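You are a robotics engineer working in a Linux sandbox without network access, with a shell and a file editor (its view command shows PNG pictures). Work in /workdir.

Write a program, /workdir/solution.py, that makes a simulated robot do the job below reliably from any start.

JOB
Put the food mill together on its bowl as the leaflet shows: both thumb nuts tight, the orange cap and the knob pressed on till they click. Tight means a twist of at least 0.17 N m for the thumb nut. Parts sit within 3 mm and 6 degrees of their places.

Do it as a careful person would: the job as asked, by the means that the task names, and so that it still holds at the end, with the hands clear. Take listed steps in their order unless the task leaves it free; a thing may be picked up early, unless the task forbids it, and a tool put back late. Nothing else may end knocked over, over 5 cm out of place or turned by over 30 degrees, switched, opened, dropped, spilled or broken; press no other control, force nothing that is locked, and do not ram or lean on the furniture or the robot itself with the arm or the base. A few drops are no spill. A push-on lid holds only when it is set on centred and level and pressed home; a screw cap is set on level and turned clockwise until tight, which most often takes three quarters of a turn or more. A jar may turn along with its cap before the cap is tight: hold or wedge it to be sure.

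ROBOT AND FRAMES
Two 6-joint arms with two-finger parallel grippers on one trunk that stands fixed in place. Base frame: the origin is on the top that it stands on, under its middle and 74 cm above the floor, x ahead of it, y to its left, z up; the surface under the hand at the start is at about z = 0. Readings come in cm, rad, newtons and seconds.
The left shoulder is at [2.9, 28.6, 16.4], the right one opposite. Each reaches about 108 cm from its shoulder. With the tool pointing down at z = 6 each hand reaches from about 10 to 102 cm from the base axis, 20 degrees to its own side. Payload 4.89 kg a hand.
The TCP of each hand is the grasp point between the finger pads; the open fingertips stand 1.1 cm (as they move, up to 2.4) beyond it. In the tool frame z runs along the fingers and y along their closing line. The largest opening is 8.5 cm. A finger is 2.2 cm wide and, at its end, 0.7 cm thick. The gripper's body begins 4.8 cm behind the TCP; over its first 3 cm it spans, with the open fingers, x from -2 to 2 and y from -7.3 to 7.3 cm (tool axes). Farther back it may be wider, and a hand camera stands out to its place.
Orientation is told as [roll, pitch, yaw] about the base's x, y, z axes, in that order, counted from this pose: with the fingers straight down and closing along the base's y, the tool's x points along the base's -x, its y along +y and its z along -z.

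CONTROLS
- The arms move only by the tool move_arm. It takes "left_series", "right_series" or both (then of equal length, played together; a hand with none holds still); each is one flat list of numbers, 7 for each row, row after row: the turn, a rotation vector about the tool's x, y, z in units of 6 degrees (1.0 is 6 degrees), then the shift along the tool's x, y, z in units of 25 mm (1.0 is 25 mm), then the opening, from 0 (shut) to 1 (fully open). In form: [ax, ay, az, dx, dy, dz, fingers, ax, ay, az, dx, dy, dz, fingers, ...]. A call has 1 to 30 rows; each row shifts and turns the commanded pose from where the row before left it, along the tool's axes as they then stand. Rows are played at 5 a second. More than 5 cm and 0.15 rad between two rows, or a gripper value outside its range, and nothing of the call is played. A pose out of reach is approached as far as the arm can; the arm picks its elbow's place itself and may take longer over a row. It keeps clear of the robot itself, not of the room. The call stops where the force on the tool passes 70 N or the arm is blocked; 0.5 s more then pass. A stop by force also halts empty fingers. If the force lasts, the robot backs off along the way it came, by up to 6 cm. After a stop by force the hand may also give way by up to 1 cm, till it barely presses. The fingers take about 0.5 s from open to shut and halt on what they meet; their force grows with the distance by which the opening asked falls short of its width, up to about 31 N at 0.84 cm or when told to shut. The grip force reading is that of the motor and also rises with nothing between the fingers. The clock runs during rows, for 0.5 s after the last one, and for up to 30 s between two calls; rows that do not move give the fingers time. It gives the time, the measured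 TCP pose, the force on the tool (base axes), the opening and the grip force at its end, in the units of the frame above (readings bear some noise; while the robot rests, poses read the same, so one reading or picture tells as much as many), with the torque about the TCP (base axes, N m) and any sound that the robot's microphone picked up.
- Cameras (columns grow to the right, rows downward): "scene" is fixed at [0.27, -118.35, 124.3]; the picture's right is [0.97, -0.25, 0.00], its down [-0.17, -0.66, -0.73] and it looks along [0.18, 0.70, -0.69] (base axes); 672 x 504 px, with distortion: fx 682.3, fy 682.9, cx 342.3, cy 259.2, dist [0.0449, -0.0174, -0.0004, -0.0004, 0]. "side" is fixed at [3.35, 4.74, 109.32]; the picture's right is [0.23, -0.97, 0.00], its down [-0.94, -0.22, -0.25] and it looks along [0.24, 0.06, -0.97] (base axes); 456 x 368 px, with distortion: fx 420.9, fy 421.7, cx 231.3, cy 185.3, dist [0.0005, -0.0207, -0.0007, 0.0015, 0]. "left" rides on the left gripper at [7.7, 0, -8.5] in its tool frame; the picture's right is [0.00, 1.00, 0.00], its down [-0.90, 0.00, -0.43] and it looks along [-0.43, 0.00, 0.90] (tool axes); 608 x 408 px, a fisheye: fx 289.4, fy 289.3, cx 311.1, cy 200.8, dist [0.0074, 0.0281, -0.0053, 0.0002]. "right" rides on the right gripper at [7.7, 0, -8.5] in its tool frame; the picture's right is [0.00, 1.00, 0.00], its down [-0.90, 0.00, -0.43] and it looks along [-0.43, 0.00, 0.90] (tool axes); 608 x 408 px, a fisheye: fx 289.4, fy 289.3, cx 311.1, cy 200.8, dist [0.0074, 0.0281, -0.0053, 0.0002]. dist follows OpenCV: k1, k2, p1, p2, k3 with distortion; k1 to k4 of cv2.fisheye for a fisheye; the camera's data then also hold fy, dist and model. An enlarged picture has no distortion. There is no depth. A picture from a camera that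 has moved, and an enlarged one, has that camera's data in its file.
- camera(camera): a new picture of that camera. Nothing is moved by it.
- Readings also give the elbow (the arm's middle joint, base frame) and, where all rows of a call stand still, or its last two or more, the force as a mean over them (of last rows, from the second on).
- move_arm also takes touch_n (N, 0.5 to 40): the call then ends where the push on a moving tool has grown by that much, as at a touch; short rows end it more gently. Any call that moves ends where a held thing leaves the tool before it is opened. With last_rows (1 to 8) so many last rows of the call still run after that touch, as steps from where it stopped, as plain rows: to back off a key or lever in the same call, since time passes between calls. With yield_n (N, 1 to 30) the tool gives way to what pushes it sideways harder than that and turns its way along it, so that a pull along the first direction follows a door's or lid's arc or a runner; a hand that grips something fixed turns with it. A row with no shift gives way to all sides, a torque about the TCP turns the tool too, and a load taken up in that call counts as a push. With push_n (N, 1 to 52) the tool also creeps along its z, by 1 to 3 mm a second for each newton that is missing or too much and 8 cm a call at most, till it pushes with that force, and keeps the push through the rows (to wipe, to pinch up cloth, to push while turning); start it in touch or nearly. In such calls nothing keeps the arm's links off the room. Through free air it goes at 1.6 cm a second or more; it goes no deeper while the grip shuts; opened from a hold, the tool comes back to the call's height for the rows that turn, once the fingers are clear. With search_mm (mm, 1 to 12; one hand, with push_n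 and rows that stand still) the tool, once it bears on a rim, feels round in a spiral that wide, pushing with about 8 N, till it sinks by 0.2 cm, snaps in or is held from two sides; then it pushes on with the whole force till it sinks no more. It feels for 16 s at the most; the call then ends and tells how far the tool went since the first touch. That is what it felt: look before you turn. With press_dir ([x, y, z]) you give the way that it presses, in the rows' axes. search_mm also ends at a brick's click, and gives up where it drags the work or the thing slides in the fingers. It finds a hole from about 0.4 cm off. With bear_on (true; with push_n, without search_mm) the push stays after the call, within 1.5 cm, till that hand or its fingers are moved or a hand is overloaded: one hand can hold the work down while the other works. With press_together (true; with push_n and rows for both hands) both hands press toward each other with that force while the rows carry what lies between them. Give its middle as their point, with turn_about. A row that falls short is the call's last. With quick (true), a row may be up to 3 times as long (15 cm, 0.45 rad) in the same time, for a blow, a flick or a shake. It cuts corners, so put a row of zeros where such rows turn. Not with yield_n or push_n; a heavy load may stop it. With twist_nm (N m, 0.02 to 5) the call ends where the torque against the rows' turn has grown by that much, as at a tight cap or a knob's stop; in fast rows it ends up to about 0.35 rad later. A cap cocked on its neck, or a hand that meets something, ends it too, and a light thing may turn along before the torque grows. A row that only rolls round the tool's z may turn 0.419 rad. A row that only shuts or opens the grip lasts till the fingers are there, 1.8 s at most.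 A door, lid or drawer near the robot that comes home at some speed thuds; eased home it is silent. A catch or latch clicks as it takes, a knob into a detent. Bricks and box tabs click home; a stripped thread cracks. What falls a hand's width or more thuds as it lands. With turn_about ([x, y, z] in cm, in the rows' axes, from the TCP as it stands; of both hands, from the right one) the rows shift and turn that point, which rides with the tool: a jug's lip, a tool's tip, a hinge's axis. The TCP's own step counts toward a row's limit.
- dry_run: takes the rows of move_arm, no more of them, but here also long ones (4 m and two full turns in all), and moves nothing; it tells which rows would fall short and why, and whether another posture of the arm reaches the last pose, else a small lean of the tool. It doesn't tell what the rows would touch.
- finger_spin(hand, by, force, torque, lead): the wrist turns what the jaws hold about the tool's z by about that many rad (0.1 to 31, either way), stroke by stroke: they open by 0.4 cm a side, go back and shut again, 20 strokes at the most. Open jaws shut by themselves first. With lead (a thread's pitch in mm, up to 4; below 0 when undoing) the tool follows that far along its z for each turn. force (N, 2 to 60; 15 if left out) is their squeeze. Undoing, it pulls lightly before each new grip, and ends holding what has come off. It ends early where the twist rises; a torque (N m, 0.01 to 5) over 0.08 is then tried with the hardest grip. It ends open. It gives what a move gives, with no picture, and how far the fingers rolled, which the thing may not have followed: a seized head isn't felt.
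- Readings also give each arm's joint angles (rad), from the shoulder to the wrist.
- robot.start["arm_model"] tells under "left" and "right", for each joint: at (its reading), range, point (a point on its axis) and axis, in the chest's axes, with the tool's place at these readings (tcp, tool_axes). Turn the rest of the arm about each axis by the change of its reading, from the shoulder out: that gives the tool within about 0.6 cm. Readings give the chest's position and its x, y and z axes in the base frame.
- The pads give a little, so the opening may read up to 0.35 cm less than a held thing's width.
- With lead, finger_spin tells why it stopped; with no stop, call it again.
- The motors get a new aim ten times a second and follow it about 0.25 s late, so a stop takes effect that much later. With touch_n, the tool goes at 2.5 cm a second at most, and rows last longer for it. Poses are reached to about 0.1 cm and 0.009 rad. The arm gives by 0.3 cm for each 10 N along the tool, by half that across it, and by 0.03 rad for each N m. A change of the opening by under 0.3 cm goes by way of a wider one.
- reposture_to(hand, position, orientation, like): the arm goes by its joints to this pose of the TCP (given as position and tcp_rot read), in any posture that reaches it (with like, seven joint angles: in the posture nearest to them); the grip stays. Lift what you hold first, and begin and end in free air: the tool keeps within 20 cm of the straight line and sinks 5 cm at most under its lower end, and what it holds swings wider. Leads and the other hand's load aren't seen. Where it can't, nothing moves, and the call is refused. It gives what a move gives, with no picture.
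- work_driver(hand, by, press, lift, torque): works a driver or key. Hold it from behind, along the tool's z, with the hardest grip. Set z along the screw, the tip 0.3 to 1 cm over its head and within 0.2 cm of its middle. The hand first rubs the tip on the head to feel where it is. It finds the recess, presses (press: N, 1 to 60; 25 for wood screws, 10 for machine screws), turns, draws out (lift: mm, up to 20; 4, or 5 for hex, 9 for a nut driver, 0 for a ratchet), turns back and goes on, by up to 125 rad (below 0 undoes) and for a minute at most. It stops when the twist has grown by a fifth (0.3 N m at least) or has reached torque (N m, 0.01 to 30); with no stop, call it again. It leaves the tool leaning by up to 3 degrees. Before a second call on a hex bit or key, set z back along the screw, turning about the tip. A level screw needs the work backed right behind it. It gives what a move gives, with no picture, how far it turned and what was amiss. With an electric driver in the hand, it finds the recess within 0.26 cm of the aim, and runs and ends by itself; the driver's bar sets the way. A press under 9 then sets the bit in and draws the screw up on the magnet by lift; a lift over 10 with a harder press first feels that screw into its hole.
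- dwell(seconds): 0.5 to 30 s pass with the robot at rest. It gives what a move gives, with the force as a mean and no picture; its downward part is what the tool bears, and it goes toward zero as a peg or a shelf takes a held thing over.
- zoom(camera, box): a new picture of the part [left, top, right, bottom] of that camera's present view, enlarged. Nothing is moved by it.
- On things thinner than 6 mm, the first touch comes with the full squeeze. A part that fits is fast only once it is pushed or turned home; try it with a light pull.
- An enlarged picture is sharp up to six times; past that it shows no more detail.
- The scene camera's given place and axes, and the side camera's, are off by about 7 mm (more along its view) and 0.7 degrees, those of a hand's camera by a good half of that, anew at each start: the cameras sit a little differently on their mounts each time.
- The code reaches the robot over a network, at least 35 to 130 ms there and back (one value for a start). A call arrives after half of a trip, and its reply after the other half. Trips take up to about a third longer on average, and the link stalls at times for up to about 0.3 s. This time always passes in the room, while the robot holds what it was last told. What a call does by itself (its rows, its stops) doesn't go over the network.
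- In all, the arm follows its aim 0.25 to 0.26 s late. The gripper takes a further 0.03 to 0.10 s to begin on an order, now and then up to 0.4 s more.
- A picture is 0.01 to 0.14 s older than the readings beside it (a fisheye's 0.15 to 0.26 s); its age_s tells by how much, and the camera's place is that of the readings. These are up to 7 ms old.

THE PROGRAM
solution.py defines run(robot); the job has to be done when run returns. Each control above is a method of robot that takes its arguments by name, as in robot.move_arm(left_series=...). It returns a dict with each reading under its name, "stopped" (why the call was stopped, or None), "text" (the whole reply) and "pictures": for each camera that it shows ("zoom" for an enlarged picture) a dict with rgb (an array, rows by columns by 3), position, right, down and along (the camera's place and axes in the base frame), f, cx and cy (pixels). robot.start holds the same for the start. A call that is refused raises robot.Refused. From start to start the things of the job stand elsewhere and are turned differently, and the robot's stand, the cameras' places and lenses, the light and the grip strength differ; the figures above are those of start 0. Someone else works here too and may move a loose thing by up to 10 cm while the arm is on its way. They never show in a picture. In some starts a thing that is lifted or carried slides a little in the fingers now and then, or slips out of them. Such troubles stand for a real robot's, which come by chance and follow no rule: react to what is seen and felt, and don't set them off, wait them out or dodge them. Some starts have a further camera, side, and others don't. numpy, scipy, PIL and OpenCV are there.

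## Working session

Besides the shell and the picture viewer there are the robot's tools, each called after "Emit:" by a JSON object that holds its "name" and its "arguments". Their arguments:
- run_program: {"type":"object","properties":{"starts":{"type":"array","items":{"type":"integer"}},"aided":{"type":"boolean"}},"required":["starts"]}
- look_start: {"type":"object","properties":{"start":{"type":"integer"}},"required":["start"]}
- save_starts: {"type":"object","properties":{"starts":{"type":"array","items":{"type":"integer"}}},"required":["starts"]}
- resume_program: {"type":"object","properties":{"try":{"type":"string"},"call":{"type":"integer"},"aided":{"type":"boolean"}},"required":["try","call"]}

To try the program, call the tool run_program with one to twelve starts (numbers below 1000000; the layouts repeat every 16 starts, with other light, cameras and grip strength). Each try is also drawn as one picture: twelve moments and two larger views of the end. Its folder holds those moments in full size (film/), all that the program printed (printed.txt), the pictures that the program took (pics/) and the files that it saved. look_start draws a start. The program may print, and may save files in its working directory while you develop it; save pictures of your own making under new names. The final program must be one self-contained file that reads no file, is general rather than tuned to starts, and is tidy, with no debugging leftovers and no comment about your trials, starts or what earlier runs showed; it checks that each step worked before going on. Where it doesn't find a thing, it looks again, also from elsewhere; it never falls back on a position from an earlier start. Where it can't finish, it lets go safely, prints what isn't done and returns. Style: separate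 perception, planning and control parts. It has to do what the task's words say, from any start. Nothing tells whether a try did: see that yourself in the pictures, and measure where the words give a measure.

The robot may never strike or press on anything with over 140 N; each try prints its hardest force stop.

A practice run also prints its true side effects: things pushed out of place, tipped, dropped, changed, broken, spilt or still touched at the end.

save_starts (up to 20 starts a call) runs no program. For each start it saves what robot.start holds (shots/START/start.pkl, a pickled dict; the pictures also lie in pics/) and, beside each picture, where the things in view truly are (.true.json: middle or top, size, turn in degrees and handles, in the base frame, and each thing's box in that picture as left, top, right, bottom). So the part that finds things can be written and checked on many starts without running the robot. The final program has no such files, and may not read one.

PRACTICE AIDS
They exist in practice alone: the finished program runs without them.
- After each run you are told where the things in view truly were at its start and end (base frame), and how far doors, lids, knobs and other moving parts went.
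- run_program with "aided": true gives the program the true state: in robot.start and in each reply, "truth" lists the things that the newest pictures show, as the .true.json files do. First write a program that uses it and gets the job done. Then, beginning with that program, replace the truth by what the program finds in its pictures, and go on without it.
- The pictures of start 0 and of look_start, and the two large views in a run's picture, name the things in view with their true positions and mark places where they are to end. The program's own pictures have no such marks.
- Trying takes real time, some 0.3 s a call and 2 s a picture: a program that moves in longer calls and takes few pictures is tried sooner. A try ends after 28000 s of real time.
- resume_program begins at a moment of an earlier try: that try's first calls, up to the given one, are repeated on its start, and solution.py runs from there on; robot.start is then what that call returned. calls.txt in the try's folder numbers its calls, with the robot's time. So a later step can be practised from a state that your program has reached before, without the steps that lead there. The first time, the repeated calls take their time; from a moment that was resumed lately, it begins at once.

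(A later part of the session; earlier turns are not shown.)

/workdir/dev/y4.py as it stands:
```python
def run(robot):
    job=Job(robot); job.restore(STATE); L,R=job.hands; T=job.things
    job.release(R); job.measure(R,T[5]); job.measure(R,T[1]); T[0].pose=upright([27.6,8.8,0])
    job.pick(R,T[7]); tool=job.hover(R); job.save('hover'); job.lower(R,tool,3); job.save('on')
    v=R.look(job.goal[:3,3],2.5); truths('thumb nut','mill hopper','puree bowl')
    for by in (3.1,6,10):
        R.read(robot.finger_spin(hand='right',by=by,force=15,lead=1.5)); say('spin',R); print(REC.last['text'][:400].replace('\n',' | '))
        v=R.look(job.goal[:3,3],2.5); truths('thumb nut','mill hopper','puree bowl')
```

```bash
cd /workdir; ls; ls src dev runs; wc -l src/*.py dev/x1.py dev/y4.py dev/wrap.py; cat src/s1_geom.py
```

```text
dev
pics
runs
shots
solution.py
src
start0
v
dev:
an1.py
ba1.py
base.py
e1.py
e2.py
e3.py
e4.py
e5.py
f1.py
f2.py
f3.py
f4.py
fitdims.py
lib.py
mk.py
mont.py
pr.sh
rect.py
right0.npy
room.py
shots.py
wrap.py
x1.py
y1.py
y2.py
y3.py
y4.py

runs:
002_start0
003_start0
004_start0
006_start0
007_start0
008_start0
009_start0
010_start0
011_start0

src:
s1_geom.py
s1b_parts.py
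s2_see.py
s3_plan.py
s4_ctrl.py
  173 src/s1_geom.py
   99 src/s1b_parts.py
  187 src/s2_see.py
  284 src/s3_plan.py
  104 src/s4_ctrl.py
  119 dev/x1.py
    8 dev/y4.py
   32 dev/wrap.py
 1006 total
"""Assembles the food mill on its bowl, as the leaflet shows.

Lengths are in cm, angles in rad, and a pose is a 4 x 4 matrix in the base frame.
The file has five parts: geometry, perception, planning, control and the job.
"""
import itertools
from dataclasses import dataclass
from functools import cached_property

import cv2
import numpy as np
from scipy.sparse.csgraph import dijkstra
from scipy.spatial import cKDTree
from scipy.spatial.transform import Rotation


class Trouble(Exception):
    """A step did not work out."""


# =============================================================================
# Geometry: poses, meshes and the parts of the mill
# =============================================================================

UP = np.array([0.0, 0.0, 1.0])


def pose(position=(0, 0, 0), rotation=None):
    matrix = np.eye(4)
    matrix[:3, 3] = position
    if rotation is not None:
        matrix[:3, :3] = rotation
    return matrix


def shift(x=0.0, y=0.0, z=0.0):
    return pose((x, y, z))


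def turn(x=0.0, y=0.0, z=0.0):
    """The pose that turns by the rotation vector (x, y, z)."""
    return pose(rotation=Rotation.from_rotvec([x, y, z]).as_matrix())


def inverse(frame):
    back = frame[:3, :3].T
    return pose(-back @ frame[:3, 3], back)


def apply(frame, points):
    return np.asarray(points, float) @ frame[:3, :3].T + frame[:3, 3]


def turn_vector(frame):
    return Rotation.from_matrix(frame[:3, :3]).as_rotvec()


def unit(vectors):
    return vectors / np.maximum(np.linalg.norm(vectors, axis=-1, keepdims=True), 1e-12)


def wrap(angle, period=2 * np.pi):
    return (angle + period / 2) % period - period / 2


def yaw_of(frame):
    return np.arctan2(frame[1, 0], frame[0, 0])


def lean_of(frame):
    return np.arccos(np.clip(frame[2, 2], -1, 1))


def upright(position, yaw=0.0):
    return shift(*position) @ turn(z=yaw)


def lathe(profile, sides=48, x=0.0, phase=0.0):
    """Vertex grid of an (r, z) profile, listed anticlockwise, spun about an upright axis."""
    angle = phase + 2 * np.pi * np.arange(sides) / sides
    r, z = np.array(profile, float).T[:, :, None]
    return np.stack([x + r * np.cos(angle), r * np.sin(angle), z + 0 * angle], -1)


def rod(radius, foot, top, tip=0.0, **placing):
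    """Vertex grid of a cylinder whose upper end may taper."""
    end = [(radius, top - 1.5 * tip), (radius - tip, top)] if tip else [(radius, top)]
    return lathe([(0, foot), (radius, foot), *end, (0, top)], **placing)


def ring(radius, z, **placing):
    return lathe([(radius, z)], **placing)[0]


def tube(inner, outer, foot, top, **placing):
    return lathe([(inner, foot), (outer, foot), (outer, top), (inner, top), (inner, foot)], **placing)


def fluted(grid, flutes, depth):
    angle = np.arctan2(grid[..., 1:2], grid[..., :1])
    return grid * (1 - depth * np.sin(flutes * angle / 2) ** 2 * [1, 1, 0])


def block(xs, ys, zs):
    """Vertex grid of a box, given its three ranges."""
    grid = rod(np.sqrt(0.5), *zs, sides=4, phase=np.pi / 4)
    return grid * [np.ptp(xs), np.ptp(ys), 1] + [np.mean(xs), np.mean(ys), 0]


def screw_blade(radii, span, heights, thickness, steps=24):
    """Vertex grid of a blade that winds round the z axis."""
    sections = []
    for angle, z in zip(np.linspace(*span, steps + 1), np.linspace(*heights, steps + 1)):
        corners = [(radii[0], z - thickness), (radii[0], z), (radii[1], z), (radii[1], z - thickness)]
        sections.append([(r * np.cos(angle), r * np.sin(angle), h) for r, h in corners])
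    grid = np.array(sections)
    first, last = (np.broadcast_to(grid[i].mean(0), (1, 4, 3)) for i in (0, -1))
    return np.concatenate([first, grid, last])


class Mesh:
    """Solids given as vertex grids, with the edges that can show in a picture.

    Marks are the rims of holes in a flat top face, given as closed lines.
    """

    def __init__(self, *grids, marks=()):
        triangles, edges, normals, sharp = [], [], [], []
        for grid in grids:
            beside = np.roll(grid, -1, 1)
            a, b, c, d = grid[:-1], beside[:-1], beside[1:], grid[1:]
            face = unit(np.cross(c - a, d - b))
            triangles += [np.stack(t, -2).reshape(-1, 3, 3) for t in ((a, b, c), (a, c, d))]
            rings = len(face) if np.allclose(grid[0], grid[-1]) else len(face) - 1
            for start, end, axis, count in ((b, c, 1, len(face)), (c, d, 0, rings)):
                other = np.roll(face, -1, axis)
                convex = (np.cross(face, other) * (end - start)).sum(-1) > 0
                edges.append(np.stack([start, end], -2)[:count])
                normals.append(np.stack([face, other], -2)[:count])
                sharp.append((convex & ((face * other).sum(-1) < 0.55))[:count].ravel())
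        for line in marks:
            edges.append(np.stack([line, np.roll(line, -1, 0)], 1))
            normals.append(np.broadcast_to(UP, edges[-1].shape))
            sharp.append(np.ones(len(line), bool))
        self.triangles = np.concatenate(triangles)
        self.edges = np.concatenate([e.reshape(-1, 2, 3) for e in edges])
        self.normals = np.concatenate([n.reshape(-1, 2, 3) for n in normals])
        self.sharp = np.concatenate(sharp)
        self.low, self.high = self.edges.min((0, 1)), self.edges.max((0, 1))
        self.middle = (self.low + self.high) / 2
        self.radius = np.linalg.norm(self.edges - self.middle, axis=-1).max()

    @cached_property
    def cloud(self):
        """Points all over the surface, about 3 mm apart."""
        a, b, c = self.triangles.transpose(1, 0, 2)
        counts = np.ceil(20 * np.linalg.norm(np.cross(b - a, c - a), axis=1)).astype(int)
        corners = np.repeat(self.triangles, counts, axis=0)
        shares = np.random.default_rng(0).dirichlet([0.6] * 3, len(corners))
        points = np.einsum("nk,nkj->nj", shares, corners)
        return points[np.unique(np.round(points / 0.3), axis=0, return_index=True)[1]]

    def contour(self, eye, spacing):
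        """Edge numbers and places along them of evenly spread outline and crease points."""
        facing = np.einsum("ekj,ej->ek", self.normals, eye - self.edges.mean(1)) > 0
        shown = np.flatnonzero((facing[:, 0] != facing[:, 1]) | (facing.all(1) & self.sharp))
        along = self.edges[shown, 1] - self.edges[shown, 0]
        length = np.linalg.norm(np.cross(along, unit(eye - self.edges[shown, 0])), axis=1)
        ends = np.cumsum(length)
        stations = np.arange(spacing / 2, ends[-1], spacing)
        index = np.searchsorted(ends, stations)
        return shown[index], 1 - (ends[index] - stations) / length[index]
```

```bash
cd /workdir; cat src/s1b_parts.py src/s2_see.py
```

```text
@dataclass(eq=False)
class Part:
    """A kind of thing on the bench. Its origin is at the foot of its axis."""

    name: str
    mesh: Mesh
    tint: str
    period: float = 0.0  # the turn about its axis that leaves it unchanged; 0 if it is round
    width: float = 0.0  # between the fingers
    grip_height: float = 0.0
    grip_depths: tuple = ()  # how far the fingertips may reach past that height, best first
    travel: float = 0.0  # from first meeting the mill to its seat
    other_rests: tuple = ()  # how it can lie after a fall


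@dataclass(eq=False)
class Thing:
    """One thing on the bench, where it is believed to be and where it belongs."""

    part: Part
    host: "Thing" = None
    seat: np.ndarray = None  # its place in the host's frame
    pose: np.ndarray = None
    seated: bool = False

    @property
    def middle(self):
        return apply(self.pose, self.part.mesh.middle)


def lying(height, angle=np.pi / 2):
    return shift(z=height) @ turn(y=angle)


def tray_mesh(length, width):
    x, y = length / 2, width / 2
    corners = np.array([[1, 1, 0], [-1, 1, 0], [-1, -1, 0], [1, -1, 0]])
    profile = [(-x, 0), (0, 0), (0, 1.2), (-0.5, 1.2), (-0.6, 0.4), (-y, 0.4)]
    return Mesh(np.array([corners * [max(x + r, 0), max(y + r, 0), 0] + z * UP for r, z in profile]))


STUD = 7.7
HEX = {"sides": 6, "phase": np.pi / 6}

BOWL = Part("bowl", Mesh(lathe(
    [(0, 0), (4.9, 0), (6.03, 3.4), (6.06, 7), (5.7, 6.95), (5.7, 3.4), (5.1, 0.44), (0, 0.44)])), "cream")
HOPPER = Part("hopper", Mesh(
    lathe([(4.4, 0), (5.12, 0), (5.42, 1.82), (6.33, 1.82), (6.33, 2.2), (5.45, 2.2), (6.58, 7),
           (6.34, 7), (5, 0.4), (4.4, 0.4), (4.4, 0)]),
    block((6.42, 8.98), (-1.2, 1.2), (6.38, 6.98)), block((-8.98, -6.42), (-1.2, 1.2), (6.38, 6.98)),
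    rod(0.3, 6.9, 8.32, 0.1, sides=16, x=STUD), rod(0.3, 6.9, 8.32, 0.1, sides=16, x=-STUD),
    block((-1.07, 1.07), (-13.5, -6.2), (4.6, 5.9))),
    "white", 2 * np.pi, width=0.3, grip_height=7.0, grip_depths=(2.8,), travel=1.9)
SIEVE = Part("sieve disc", Mesh(rod(4.9, 0, 0.3), rod(0.6, 0.1, 2.5, 0.12, sides=24)),
             "steel", width=1.2, grip_height=1.7, grip_depths=(1.0, 0.5), travel=7.0)
PADDLE = Part("paddle", Mesh(
    screw_blade((0.9, 4.6), np.radians([60, 300]), (0.33, 2.17), 0.2), rod(1.1, 0, 2.65, sides=24),
    rod(0.495, 1, 6.92, sides=16), rod(0.46, 6.8, 8.34, **HEX), rod(0.32, 8.2, 9.35, 0.1, sides=16)),
    "green", 2 * np.pi, width=1.0, grip_height=5.4, grip_depths=(1.5, 0.8), travel=6.5,
    other_rests=tuple(lying(4.4, 2.08) @ turn(z=a) for a in np.radians([-90, 90, 135, 180, 225])))
SLEEVE = Part("sleeve", Mesh(tube(0.54, 0.88, 0, 3.5, sides=32)),
              "black", width=1.76, grip_height=2.3, grip_depths=(1.0, 0.5), travel=6.7,
              other_rests=(lying(0.88),))
BRIDGE = Part("bridge bar", Mesh(
    block((-9.1, 9.1), (-1.2, 1.2), (0, 0.6)),
    marks=[ring(0.53, 0.6), ring(0.38, 0.6, x=STUD), ring(0.38, 0.6, x=-STUD)]),
    "steel", np.pi, width=2.4, grip_height=0.3, grip_depths=(0.7, 0.1), travel=3.1)
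NUT = Part("thumb nut", Mesh(fluted(tube(0.36, 1.24, 0.4, 1.6), 12, 0.08), tube(0.36, 0.7, 0, 0.42, sides=24)),
           "green", np.pi / 6, width=2.4, grip_height=1.1, grip_depths=(0.75, 0.45, 0.15), travel=0.8,
           other_rests=(lying(1.2), lying(1.6, np.pi)))
CRANK = Part("crank", Mesh(
    rod(1.1, 0, 1.43, sides=32), block((0.7, 5.7), (-0.78, 0.78), (0.72, 1.33)),
    rod(0.39, 1.2, 2.85, 0.1, sides=16, x=4.6), marks=[ring(0.5, 1.43, **HEX)]),
    "steel", 2 * np.pi, width=2.2, grip_height=0.9, grip_depths=(0.65, 0.3), travel=2.5)
CAP = Part("orange cap", Mesh(lathe([(0, 0), (0.9, 0), (0.9, 1.45), (0.85, 1.56), (0.75, 1.6), (0, 1.6)], 32)),
           "orange", width=1.8, grip_height=1.1, grip_depths=(0.8, 0.45, 0.15), travel=1.0,
           other_rests=(lying(0.9), lying(1.6, np.pi)))
KNOB = Part("knob", Mesh(lathe([(0, 0), (1.22, 0), (1.24, 2.8), (1.1, 3.05), (0.7, 3.22), (0, 3.3)], 32)),
            "green", width=2.45, grip_height=1.9, grip_depths=(1.3, 0.5), travel=1.5,
            other_rests=(lying(1.23),))
LARGE_TRAY = Part("large tray", tray_mesh(30, 22), "blue", np.pi)
SMALL_TRAY = Part("small tray", tray_mesh(25, 22), "blue", np.pi)


def mill_things():
    """The bowl and the parts that go on it, in the leaflet's order."""
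    bowl = Thing(BOWL)
    hopper = Thing(HOPPER, bowl, shift(z=5.18))
    sieve = Thing(SIEVE, hopper, shift(z=0.4))
    paddle = Thing(PADDLE, sieve, shift(z=0.3))
    sleeve = Thing(SLEEVE, paddle, shift(z=2.65))
    bridge = Thing(BRIDGE, hopper, shift(z=7.0))
    nuts = [Thing(NUT, hopper, shift(x, 0, 7.6)) for x in (STUD, -STUD)]
    crank = Thing(CRANK, paddle, shift(z=6.92))
    cap = Thing(CAP, crank, shift(z=1.43))
    knob = Thing(KNOB, crank, shift(4.6, 0, 1.33))
    return [bowl, hopper, sieve, paddle, sleeve, bridge, *nuts, crank, cap, knob]

# =============================================================================
# Perception: cameras, contour fitting, calibration and search
# =============================================================================

CAMERA_MOUNT = shift(7.68, 0, -8.44) @ turn(y=-0.445) @ turn(z=np.pi / 2)
TONE_WEIGHTS = {"green": (0.6, 2, 3), "orange": (0.6, 2, 3)}


class View:
    """An enlarged (pinhole) picture with the poses of the tool and camera that took it."""

    def __init__(self, picture, tool, mount):
        self.rgb = np.ascontiguousarray(picture["rgb"])
        self.f = picture["f"]
        self.centre = np.array([picture["cx"], picture["cy"]])
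        self.tool = tool
        self.camera = tool @ mount
        self.size = np.array(self.rgb.shape[1::-1])
        self.screen = np.zeros((0, 3, 3))  # triangles of what is in the way
        self._tones = {}

    @property
    def eye(self):
        return self.camera[:3, 3]

    def project(self, points):
        local = apply(inverse(self.camera), points)
        return self.f * local[..., :2] / np.maximum(local[..., 2:], 1e-3) + self.centre

    def rays(self, pixels):
        flat = (np.asarray(pixels, float) - self.centre) / self.f
        return np.concatenate([flat, np.ones_like(flat[..., :1])], -1) @ self.camera[:3, :3].T

    def on_level(self, pixels, height):
        rays = self.rays(pixels)
        return self.eye + rays * (height - self.eye[2]) / np.minimum(rays[..., 2:], -1e-6)

    def scale(self, point):
        """Pixels for each cm at that point."""
        return self.f / max(apply(inverse(self.camera), point)[2], 1.0)

    def contains(self, pixels, border=2):
        return ((pixels >= border) & (pixels < self.size - 1 - border)).all(-1)

    def tones(self, blur=1.0):
        """Log brightness, red against blue, and green against both: shadows touch only the first."""
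        blur = round(blur * 2) / 2
        if blur not in self._tones:
            smooth = cv2.GaussianBlur(self.rgb.astype(np.float32), (0, 0), blur)
            mix = np.array([[0.3, 0.5, 0.2], [1, 0, -1], [-0.5, 1, -0.5]], np.float32)
            self._tones[blur] = cv2.transform(np.log(smooth + 8), mix)
        return self._tones[blur]

    def sample(self, image, pixels):
        flat = np.asarray(pixels, np.float32).reshape(-1, 2)
        rows = np.pad(flat, ((0, -len(flat) % 1024), (0, 0))).reshape(-1, 1024, 2)
        values = cv2.remap(image, rows, None, cv2.INTER_LINEAR, borderMode=cv2.BORDER_REPLICATE)
        return values.reshape(-1, *image.shape[2:])[:len(flat)].reshape(pixels.shape[:-1] + image.shape[2:])


def hidden(view, points, triangles, slack=0.015):
    """Which points lie behind one of the triangles (all in the base frame)."""
    corners = apply(inverse(view.camera), triangles)
    local = apply(inverse(view.camera), points)
    a, b, c = corners.transpose(1, 0, 2)
    normal = np.cross(b - a, c - a)
    reach = np.einsum("ij,ij->i", normal, a)
    front = reach < -1e-9
    a, b, c, normal, reach = a[front], b[front], c[front], normal[front], reach[front]
    rays = unit(local)
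    inside = np.ones((len(points), len(a)), bool)
    for first, second in ((a, b), (b, c), (c, a)):
        inside &= rays @ unit(np.cross(second, first)).T > 2e-5
    point, face = np.nonzero(inside)
    depth = reach[face] / np.einsum("ij,ij->i", rays[point], normal[face])
    behind = np.zeros(len(points), bool)
    behind[point[depth < np.linalg.norm(local[point], axis=1) - slack]] = True
    return behind


class Outline:
    """The contour points of a mesh that one view shows, in the mesh's own frame."""

    def __init__(self, mesh, frame, view, count=400):
        self.view = view
        eye = apply(inverse(frame), view.eye)
        spacing = max(3 / view.scale(apply(frame, mesh.middle)), 6 * np.ptp(mesh.edges) / count)
        edge, share = mesh.contour(eye, spacing)
        along = mesh.edges[edge, 1] - mesh.edges[edge, 0]
        points = mesh.edges[edge, 0] + share[:, None] * along
        world = apply(frame, points)
        triangles = np.concatenate([apply(frame, mesh.triangles), view.screen])
        shown = view.contains(view.project(world), 4) & ~hidden(view, world, triangles)
        self.points, self.edge, self.share = points[shown], edge[shown], share[shown]
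        ahead = view.project(apply(frame, self.points + 0.01 * unit(along[shown])))
        self.along = unit(ahead - self.pixels(frame))
        self.across = self.along[:, ::-1] * [1, -1]

    def pixels(self, frame):
        return self.view.project(apply(frame, self.points))

    def find_edges(self, frame, reach, weights, keep=4):
        """Looks across the contour for edges: their offsets in pixels and their strengths."""
        self.anchor = self.pixels(frame)
        offsets = np.arange(-reach - 2, reach + 3)
        pixels = (self.anchor[:, None, None] + offsets[:, None, None] * self.across[:, None, None]
                  + np.array([-2, 0, 2])[:, None] * self.along[:, None, None])
        profile = self.view.sample(self.view.tones(), pixels).mean(2)
        slope = np.linalg.norm((profile[:, 2:] - profile[:, :-2]) * weights, axis=-1)
        left, middle, right = slope[:, :-2], slope[:, 1:-1], slope[:, 2:]
        peaks = np.where((middle >= left) & (middle > right), middle, 0)
        place = offsets[2:-2] + 0.5 * (left - right) / np.minimum(left - 2 * middle + right, -1e-9)
        best = np.argsort(-peaks, axis=1)[:, :keep]
        strength = np.take_along_axis(peaks, best, 1)
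        self.strength = strength ** 2 / (strength ** 2 + 0.07 ** 2)
        self.strength *= np.sqrt(strength / (strength.max(1, keepdims=True, initial=0) + 1e-9))
        self.found = np.where(strength > 0, np.take_along_axis(place, best, 1), 0)

    def offsets(self, frame):
        return ((self.pixels(frame) - self.anchor) * self.across).sum(1)

    def match(self, frame, width):
        """For each point, the miss to its likeliest edge and the weight that this deserves."""
        miss = self.found - self.offsets(frame)[:, None]
        weight = self.strength * np.exp(-0.5 * (miss / width) ** 2)
        best = weight.argmax(1)[:, None]
        return np.take_along_axis(miss, best, 1)[:, 0], np.take_along_axis(weight, best, 1)[:, 0]


def nudged(frame, step, basis):
    """The pose after a shift and a small turn, both given in the basis frame."""
    return basis @ shift(*step[:3]) @ turn(*step[3:6]) @ inverse(basis) @ frame


def track(part, placing, spread, views, reach):
    """Finds the parameters of `placing(parameters, view)` that lay the part's contours on edges.

    `spread` is their uncertainty about zero, and `reach` is how far the edges are looked for.
    Also returns, for each view, the share of the contour that was found.
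    """
    spread = np.asarray(spread, float)
    step = np.zeros(len(spread))
    for span in (reach, reach / 2.5, 0.0):
        tracked = []
        for view in views:
            frame = placing(step, view)
            outline = Outline(part.mesh, frame, view)
            if len(outline.points) >= 8:
                window = max(5, int(span * view.scale(apply(frame, part.mesh.middle))))
                outline.find_edges(frame, window, TONE_WEIGHTS.get(part.tint, (1, 2, 2)))
                slope = [outline.offsets(placing(step + probe, view)) / 1e-4 for probe in 1e-4 * np.eye(len(step))]
                tracked.append((outline, window, np.transpose(slope)))
        for narrowing in (0.7, 0.7, 0.5, 0.5, 0.35, 0.35, 0.3, 0.3):
            normal, pull = np.diag(spread ** -2.0), -step / spread ** 2
            for outline, window, slope in tracked:
                miss, weight = outline.match(placing(step, outline.view), narrowing * window)
                weight = weight * 25 / len(miss)
                normal += slope.T @ (slope * weight[:, None])
                pull += slope.T @ (weight * miss)
            step = step + np.linalg.solve(normal, pull)
    shares = {o.view: o.match(placing(step, o.view), 2.0)[1].mean() for o, _, _ in tracked}
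    return step, np.array([shares.get(view, 0.0) for view in views])


def fit_pose(part, guess, views, spread, reach=0.4, basis=None):
    """The part's pose in the views, and the share of its contour that each of them shows.

    The spread is along and about the axes of the basis, or else the base's, at the part's middle.
    """
    if basis is None:
        basis = pose(apply(guess, part.mesh.middle))
    step, shares = track(part, lambda step, _: nudged(guess, step, basis), spread, views, reach)
    return nudged(guess, step, basis), shares


def fit_mount(part, guess, views, spread):
    """Where the camera sits on the hand, from several views of one part."""
    basis = pose(apply(guess, part.mesh.middle))

    def placing(step, view):
        camera = nudged(view.camera, step[6:], view.camera)
        return view.camera @ inverse(camera) @ nudged(guess, step, basis)

    step, shares = track(part, placing, [*spread, 0.4, 0.4, 0.4, 0.01, 0.01, 0.01], views, reach=1.0)
    mount = inverse(views[0].tool) @ nudged(views[0].camera, step[6:], views[0].camera)
    return mount, nudged(guess, step, basis), shares
```

```bash
cd /workdir; cat src/s3_plan.py src/s4_ctrl.py
```

```text
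# =============================================================================
# Planning: kinematics, clearance, routes, viewpoints and grips
# =============================================================================

FULL_OPENING = 8.54
FINGERS_DOWN = turn(y=np.pi)


def fingertip(width):
    """How far the fingertips stand beyond the TCP at this opening."""
    return 2.4 - 1.3 * ((width - 0.8) / 7.7) ** 2


def hand_balls(width):
    """Rows of x, y, z and radius that fill the hand, in the tool frame."""
    y, tip = width / 2, fingertip(width)
    half = [(x, y + 0.38, tip - 0.38, 0.38) for x in (-0.8, 0, 0.8)]
    half += [(x, y + 0.65, tip - z, 0.65) for x in (-0.5, 0.5) for z in (1.05, 1.9, 2.8, 3.7)]
    half += [(x, y + 1.0, tip - 5.5, 1.1) for x in (-1, 1)]
    half += [(0, y + 1.9, tip - 5.3, 1.4), (0, min(y + 3.2, 5.9), tip - 7, 1.7), (0, 4.6, -7.6, 2.6)]
    body = [(0, 0, -7.2, 2.6), (0, 0, -10, 4.6), (8.5, 0, -10.2, 3.4), (5.5, 0, -11.5, 2.8), (-4.7, 0, -10, 3.2)]
    return np.concatenate([half, np.multiply(half, [1, -1, 1, 1]), body])


def hand_mesh(width):
    """What the hand hides from its own camera."""
    y, tip = width / 2, fingertip(width)
    pads = [block((-1.15, 1.15), sorted((side * (y - 0.1), side * (y + 1.4))), (tip - 4.5, tip)) for side in (-1, 1)]
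    return Mesh(*pads, block((-2, 2), (-7.5, 7.5), (-8, tip - 4.4)))


class Arm:
    """One arm with its elbow up.

    A state holds the TCP's position, the level part of the tool's z and the last joint's angle,
    so that a straight line between two states never runs into that joint's limit.
    """

    UPPER, FORE, OFFSET, WRIST, TOOL = 42.5, 39.2, 13.4, 10.0, 24.2
    ROLL_LIMIT = 2.95

    def __init__(self, base):
        self.base = np.asarray(base, float)

    def skeleton(self, positions, axes):
        """The wrist's centre and link, the joints before it, and whether the arm reaches."""
        side = -np.sign(self.base[1])
        centre = positions - self.TOOL * axes
        x, y, _ = (centre - self.base).T
        span = np.hypot(x, y)
        heading = np.arctan2(y, x) - side * np.arcsin(np.minimum(self.OFFSET / span, 1))
        ahead = np.stack([np.cos(heading), np.sin(heading), 0 * heading], 1)
        left = np.cross(UP, ahead)
        link = np.cross(axes, left)
        wrist = centre - self.WRIST * unit(link) - self.OFFSET * side * left
        out, height = ((wrist - self.base) * ahead).sum(1), wrist[:, 2] - self.base[2]
        reach = np.hypot(out, height)
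        fold = (self.UPPER ** 2 + reach ** 2 - self.FORE ** 2) / (2 * self.UPPER * reach)
        rise = np.arctan2(height, out) + np.arccos(np.clip(fold, -1, 1))
        elbow = self.base + self.UPPER * (np.cos(rise)[:, None] * ahead + np.sin(rise)[:, None] * UP)
        reached = ((span > self.OFFSET + 4) & (reach > 14) & (reach < self.UPPER + self.FORE - 3)
                   & (rise < 2.9) & (np.linalg.norm(link, axis=1) > 0.4) & (axes[:, 2] < -0.3))
        return centre, unit(link), wrist, elbow, side * left, reached

    def states(self, tools):
        positions, axes = tools[:, :3, 3], tools[:, :3, 2]
        zero = -self.skeleton(positions, axes)[1]
        x = tools[:, :3, 0]
        roll = np.arctan2((np.cross(zero, x) * axes).sum(1), (zero * x).sum(1))
        return np.column_stack([positions, axes[:, :2], roll])

    def tools(self, states):
        down = -np.sqrt(np.maximum(1 - (states[:, 3:5] ** 2).sum(1), 0))
        axes = unit(np.column_stack([states[:, 3:5], down]))
        zero = -self.skeleton(states[:, :3], axes)[1]
        x = np.cos(states[:, 5:]) * zero + np.sin(states[:, 5:]) * np.cross(axes, zero)
        tools = np.tile(np.eye(4), (len(states), 1, 1))
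        tools[:, :3] = np.stack([x, np.cross(axes, x), axes, states[:, :3]], -1)
        return tools

    def balls(self, tools, width):
        """For each tool pose, balls that fill the upper arm, forearm, wrist and hand."""
        axes = tools[:, :3, 2]
        centre, link, wrist, elbow, inward, reached = self.skeleton(tools[:, :3, 3], axes)
        base = np.broadcast_to(self.base, elbow.shape)

        def chain(start, end, count, radius):
            points = np.linspace(start, end, count, axis=1)
            return np.concatenate([points, np.full((len(points), count, 1), radius)], -1)

        upper = [chain(base - 12 * UP, base, 3, 7.0), chain(base, base + 15 * inward, 3, 6.5),
                 chain(base + 13.8 * inward, elbow + 13.8 * inward, 10, 5.0),
                 chain(elbow, elbow + 15 * inward, 3, 6.5)]
        fore = [chain(elbow, wrist, 9, 4.5)]
        joint = [chain(wrist - 2 * inward, wrist + 13 * inward, 4, 4.6),
                 chain(centre - 12 * link, centre, 4, 4.6), chain(centre - 2 * axes, centre + 11 * axes, 4, 4.6)]
        local = hand_balls(width)
        hand = np.tile(local, (len(tools), 1, 1))
        hand[..., :3] = np.einsum("nij,kj->nki", tools[:, :3, :3], local[:, :3]) + tools[:, None, :3, 3]
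        reached &= np.abs(self.states(tools)[:, 5]) < self.ROLL_LIMIT
        return [np.concatenate(group, 1) for group in (upper, fore, joint)] + [hand], reached


def ball_gaps(first, second):
    apart = np.linalg.norm(first[:, :, None, :3] - second[:, None, :, :3], axis=-1)
    return (apart - first[:, :, None, 3] - second[:, None, :, 3]).min((1, 2))


@dataclass
class Room:
    """The fixed surroundings. Until they are measured, they are taken to be close."""

    back: float = 62.0
    left: float = 58.0
    leaflet: np.ndarray = None  # middle of its foot edge, with x pointing to the wall

    SILL_DEPTH, SILL_HEIGHTS = 23.0, (34.5, 39.5)
    LEAFLET_SIZE, LEAFLET_LEAN = (42.0, 32.7), 0.625

    def boxes(self):
        """Frames with the lower and upper corners of the boxes in them."""
        far, base = 300, np.eye(4)
        boxes = [(base, (-far, -far, -far), (far, far, 0)),
                 (base, (self.back - 0.5, -far, 0), (far, far, far)),
                 (base, (-far, self.left - 1, 0), (far, far, far)),
                 (base, (self.back - self.SILL_DEPTH, -far, self.SILL_HEIGHTS[0]), (far, far, self.SILL_HEIGHTS[1])),
                 (base, (-far, -6, 0), (9, 6, 11)), (base, (-far, -4, 0), (3, 4, far))]
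        width, length = self.LEAFLET_SIZE
        if self.leaflet is None:
            foot, width = shift(x=self.back - self.SILL_DEPTH), far
        else:
            foot = self.leaflet
        face = foot @ turn(y=self.LEAFLET_LEAN)
        return boxes + [(face, (-0.3, -width / 2 - 0.3, 0), (20, width / 2 + 0.3, length + 0.5))]


class Space:
    """Tells how clear one arm is of the room, the things, the other arm and itself."""

    AMPLE = 3.0

    def __init__(self, arm, room, things, other_arm):
        self.arm, self.boxes, self.other_arm = arm, room.boxes(), other_arm
        clouds = [apply(thing.pose, thing.part.mesh.cloud) for thing in things]
        self.tree = cKDTree(np.concatenate([[-UP], *clouds]), balanced_tree=False, compact_nodes=False)

    def gaps_of(self, balls):
        """The clearance of each ball from the room and the things."""
        centres, radii = balls[..., :3], balls[..., 3]
        gaps = np.full(radii.shape, self.AMPLE)
        for frame, low, high in self.boxes:
            local = apply(inverse(frame), centres)
            beyond = np.maximum(low - local, local - high)
            outside = np.linalg.norm(np.maximum(beyond, 0), axis=-1) + np.minimum(beyond.max(-1), 0)
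            gaps = np.minimum(gaps, outside - radii)
        for chosen in (radii <= 1.5, radii > 1.5):
            near = chosen & (centres[..., 2] - radii < self.tree.maxes[2] + self.AMPLE)
            if near.any():
                distances = self.tree.query(centres[near], distance_upper_bound=radii[near].max() + self.AMPLE)[0]
                gaps[near] = np.minimum(gaps[near], distances - radii[near])
        return gaps

    def gaps(self, tools, width, load=None):
        """The clearance at each tool pose, given points of what the hand holds in the tool frame."""
        tools = np.reshape(tools, (-1, 4, 4))
        (upper, fore, joint, hand), reached = self.arm.balls(tools, width)
        bulk = np.concatenate([joint, hand[:, hand[0, :, 3] > 1.2], hand[:, :1]], 1)
        if load is not None:
            points = np.einsum("nij,kj->nki", tools[:, :3, :3], load) + tools[:, None, :3, 3]
            points = np.concatenate([points, np.full((*points.shape[:2], 1), 0.2)], -1)
            hand, bulk = np.concatenate([hand, points], 1), np.concatenate([bulk, points[:, ::8]], 1)
        gaps = [self.gaps_of(np.concatenate([upper[:, 6:], fore, joint], 1)).min(1) - 0.5,
                self.gaps_of(hand).min(1),
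                ball_gaps(bulk, upper) - 1, ball_gaps(bulk[:, joint.shape[1]:], fore) - 1,
                ball_gaps(np.concatenate([upper[:, -6:], fore, bulk], 1), self.other_arm[None]) - 2]
        return np.where(reached, np.min(gaps, 0), -self.AMPLE)


STATE_SCALE = np.array([1, 1, 1, 25, 25, 8])


def between(first, second, spacing):
    count = int(np.linalg.norm((second - first) * STATE_SCALE) / spacing) + 2
    return np.linspace(first, second, count)


def plan_route(space, start, goal, width, load=None, cruise=14.0, margin=1.8):
    """The corner states of a clear way between two tool poses, preferably at the cruising height."""
    ends = space.arm.states(np.array([start, goal]))
    ends[:, 5] = np.clip(ends[:, 5], 0.01 - Arm.ROLL_LIMIT, Arm.ROLL_LIMIT - 0.01)
    end_gaps = space.gaps(space.arm.tools(ends), width, load)

    def clear(states):
        away = np.linalg.norm((states[:, None] - ends) * STATE_SCALE, axis=-1)
        needed = np.minimum((end_gaps - 0.2 + 0.15 * away).min(1), margin)
        return space.gaps(space.arm.tools(states), width, load) >= needed

    near_ends = [end * [1, 1, 1, lean, lean, 1] + [-back, 0, up, 0, 0, 0] for end in ends for lean in (1, 0)
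                 for back in (0, 7, 15, 24) for up in (0, 3, 7, 12, 19)]
    scattered = np.random.default_rng(0).uniform([15, -45, 6, -0.5, -0.5, -2.5], [50, 45, 32, 0.5, 0.5, 2.5], (300, 6))
    for extra in (near_ends, np.concatenate([near_ends, scattered])):
        extra = np.unique(np.round(extra, 6), axis=0)
        nodes = np.concatenate([ends, extra[clear(extra)]])
        steps = nodes[:, None] - nodes
        shortfall = np.maximum(cruise - nodes[:, 2], 0)
        costs = (np.linalg.norm(steps * STATE_SCALE, axis=-1) + 3
                 + np.linalg.norm(steps[..., :2], axis=-1) * (shortfall[:, None] + shortfall) / 12)
        checked = set()
        for _ in range(400):
            before = dijkstra(costs, indices=1, return_predecessors=True)[1]
            if before[0] < 0:
                break
            path = [0]
            while path[-1] != 1:
                path.append(before[path[-1]])
            for a, b in zip(path, path[1:]):
                if (a, b) not in checked and not clear(between(nodes[a], nodes[b], 1.2)).all():
                    costs[a, b] = costs[b, a] = np.inf
                    break
                checked.add((a, b))
            else:
                return nodes[path]
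    raise Trouble("there is no clear way for the arm")


def plan_viewpoint(space, start, point, size, distance, tilt, width, avoid=()):
    """A tool pose near `start` that shows the point, from another side than the eyes to avoid."""
    off_axis = turn(x=0.15) @ shift(z=distance)
    tools = np.array([shift(*point) @ turn(z=azimuth) @ turn(x=np.pi + slant) @ inverse(CAMERA_MOUNT @ off_axis)
                      for slant in SLANTS for azimuth in np.radians(np.arange(0, 360, 15))])
    eyes = (tools @ CAMERA_MOUNT)[:, :3, 3]
    sights = unit(eyes - point)
    steps = space.arm.states(tools) - space.arm.states(start[None])
    costs = np.linalg.norm(steps * STATE_SCALE, axis=1) + 60 * np.abs(np.arccos(sights[:, 2]) - tilt)
    for eye in avoid:
        costs += 300 * np.maximum(0.6 - np.arccos(np.clip(sights @ unit(eye - point), -1, 1)), 0)
    line = point + np.linspace(size + 1.5, distance - 2, 12)[:, None, None] * sights
    hindrance = space.gaps_of(np.concatenate([line, np.zeros((*line.shape[:2], 1))], -1)).min(0)
    gaps = space.gaps(tools, width)
    costs += 40 * np.maximum(1.4 - hindrance, 0) + 10 * (space.AMPLE - gaps)
    return tools[np.argmin(np.where(gaps > 1.5, costs, np.inf))] if (gaps > 1.5).any() else None


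SLANTS = -np.radians([5, 20, 35, 50, 62])
FINGER_PLAY = 1.7
LIFT = 3.0


def grips_on(part, pitches=(0,)):
    """Tool poses in the part's frame from which it can be gripped, and what speaks against each."""
    if part is HOPPER:
        along_wall = shift(0, 6.46, 0) @ shift(z=part.grip_height) @ turn(x=-0.24)
        frames = [turn(z=a) @ along_wall @ turn(z=flip) for a in np.radians([0, 20, -20, 45, -45, 135, -135])
                  for flip in (0, np.pi)]
    else:
        yaws = (0, 180) if part in (BRIDGE, CRANK) else range(0, 360, 15)
        frames = [shift(z=part.grip_height) @ turn(z=yaw) for yaw in np.radians(yaws)]
    grips, costs = [], []
    for frame, pitch, (rank, depth) in itertools.product(frames, pitches, enumerate(part.grip_depths)):
        grips.append(frame @ turn(y=np.radians(pitch)) @ FINGERS_DOWN @ shift(z=depth - fingertip(part.width)))
        costs.append(15 * rank + abs(pitch) / 2)
    return np.array(grips), np.array(costs, float)


def stand_off(part):
    """How far the open hand backs away from a grip to be clear of the part."""
    return part.mesh.high[2] - part.grip_height + part.grip_depths[0] + 2.5


def grip_costs(space, tools, part, lift):
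    """What speaks against gripping or letting go at each tool pose; infinite where it is blocked."""
    opening = part.width + FINGER_PLAY
    gaps = space.gaps(tools, opening)
    for share in (1, 0.5):
        for moved in (tools @ shift(z=-share * stand_off(part)), shift(z=share * lift) @ tools):
            free = gaps > 0.12
            if free.any():
                gaps[free] = np.minimum(gaps[free], space.gaps(moved[free], opening))
    body = space.gaps(tools @ shift(z=-stand_off(part)), opening)
    roll = np.abs(space.arm.states(tools)[:, 5])
    costs = 40 * np.maximum(0.35 - gaps, 0) + 8 * np.maximum(2 - body, 0) + 3 * roll
    return np.where(gaps > 0.12, costs, np.inf)


# =============================================================================
# Control: moving, gripping, feeling and taking pictures
# =============================================================================

class Hand:
    """One arm with its gripper and camera. Each move starts from the measured pose."""

    def __init__(self, robot, side):
        self.robot, self.side = robot, side
        start = robot.start
        self.arm = Arm(np.add(start["chest position"], start["arm_model"][side]["point"][0]))
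        self.lens = start["pictures"][side]
        self.mount = CAMERA_MOUNT
        self.opening = FULL_OPENING
        self.held = None
        self.held_at = None  # the held thing's pose in the tool frame
        self.read(start)

    def read(self, reply):
        rotation = Rotation.from_euler("xyz", reply[f"{self.side}_tcp_rot"]).as_matrix()
        self.pose = pose(reply[f"{self.side}_position"], rotation) @ FINGERS_DOWN
        self.width = reply[f"{self.side}_gripper_width"]
        self.force = np.array(reply.get(f"{self.side}_mean force", reply[f"{self.side}_wrist_force"]))
        return reply

    def rows(self, tools):
        rows = []
        for before, after in zip([self.pose, *tools], tools):
            step = inverse(before) @ after
            rows.append([*turn_vector(step) / np.radians(6), *step[:3, 3] / 2.5, self.opening / FULL_OPENING])
        return rows

    def play(self, rows, **options):
        """Plays the rows and returns why they were stopped, or None."""
        for first in range(0, len(rows), 30):
            series = np.ravel(rows[first:first + 30]).tolist()
            reply = self.read(self.robot.move_arm(**{f"{self.side}_series": series}, **options))
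            if any("out of reach" in key for key in reply):
                raise Trouble(f"the {self.side} arm fell short")
            if reply["stopped"]:
                return reply["stopped"]
        return None

    def line(self, goal, stride=2.0, **options):
        """Moves straight to the goal, by at most `stride` cm a row."""
        step = inverse(self.pose) @ goal
        swing = turn_vector(step)
        count = int(max(np.linalg.norm(step[:3, 3]) / stride, np.linalg.norm(swing) / 0.1)) + 1
        shares = np.arange(1, count + 1) / count
        return self.play(self.rows([self.pose @ shift(*s * step[:3, 3]) @ turn(*s * swing) for s in shares]), **options)

    def follow(self, corners):
        """Moves along a planned route, pausing at its corners."""
        stride = 3.0 if self.held else 4.4
        tools = []
        for first, second in zip(corners, corners[1:]):
            fine = self.arm.tools(between(first, second, 0.5))
            steps = [inverse(a) @ b for a, b in zip(fine, fine[1:])]
            pace = max(max(np.linalg.norm(s[:3, 3]) / stride, np.linalg.norm(turn_vector(s)) / 0.135) for s in steps)
            count = int(pace * len(steps)) + 1
            tools += [*self.arm.tools(np.linspace(first, second, count + 1)[1:]), fine[-1]]
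        stopped = self.play(self.rows([self.arm.tools(corners[:1])[0], *tools]))
        if stopped:
            raise Trouble(f"the {self.side} arm was stopped: {stopped}")

    def rest(self, seconds=0.5):
        self.read(self.robot.dwell(seconds=seconds))

    def creep_to(self, goal, point=(0, 0, 2), steps=3):
        """Closes in on the goal along the tool's z so that a point of the tool is lined up.

        Every move ends a little off at random, so the sideways misses are averaged over the steps.
        """
        if np.linalg.norm(turn_vector(inverse(self.pose) @ goal)) > 0.008:
            self.play(self.rows([pose(self.pose[:3, 3], goal[:3, :3])] * 2))
        for step in range(steps):
            miss = apply(goal, point) - apply(self.pose, point)
            gain = np.array([1 / (step + 1), 1 / (step + 1), 1 / (steps - step)])
            self.play(self.rows([shift(*gain * miss) @ self.pose] * 2))

    def set_opening(self, width):
        self.opening = float(np.clip(width, 0, FULL_OPENING))
        self.play(self.rows([self.pose] * 3))

    def look(self, point, radius, pause=0.5):
        """An enlarged picture of what lies within the radius of the point."""
        if pause:
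            self.rest(pause)
        x, y, z = apply(inverse(self.pose @ self.mount), point)
        lens = self.lens
        angle = np.arctan2(np.hypot(x, y), z)
        pixel = np.array([lens["cx"], lens["cy"]]) + lens["f"] * angle * unit(np.array([x, y]))
        half = np.clip(lens["f"] * np.arctan2(radius, np.linalg.norm([x, y, z])), 40, 200)
        size = np.array(lens["rgb"].shape[1::-1]) - 1
        pixel = np.clip(pixel, half, size - half)
        box = np.round([*(pixel - half), *(pixel + half)]).astype(int).tolist()
        picture = self.robot.zoom(camera=self.side, box=box)["pictures"]["zoom"]
        axes = Rotation.from_matrix(np.column_stack([picture[k] for k in ("right", "down", "along")]))
        tool = pose(self.pose[:3, 3], axes.as_matrix() @ CAMERA_MOUNT[:3, :3].T)
        view = View(picture, tool, self.mount)
        view.screen = apply(tool, hand_mesh(self.width).triangles)
        return view
```

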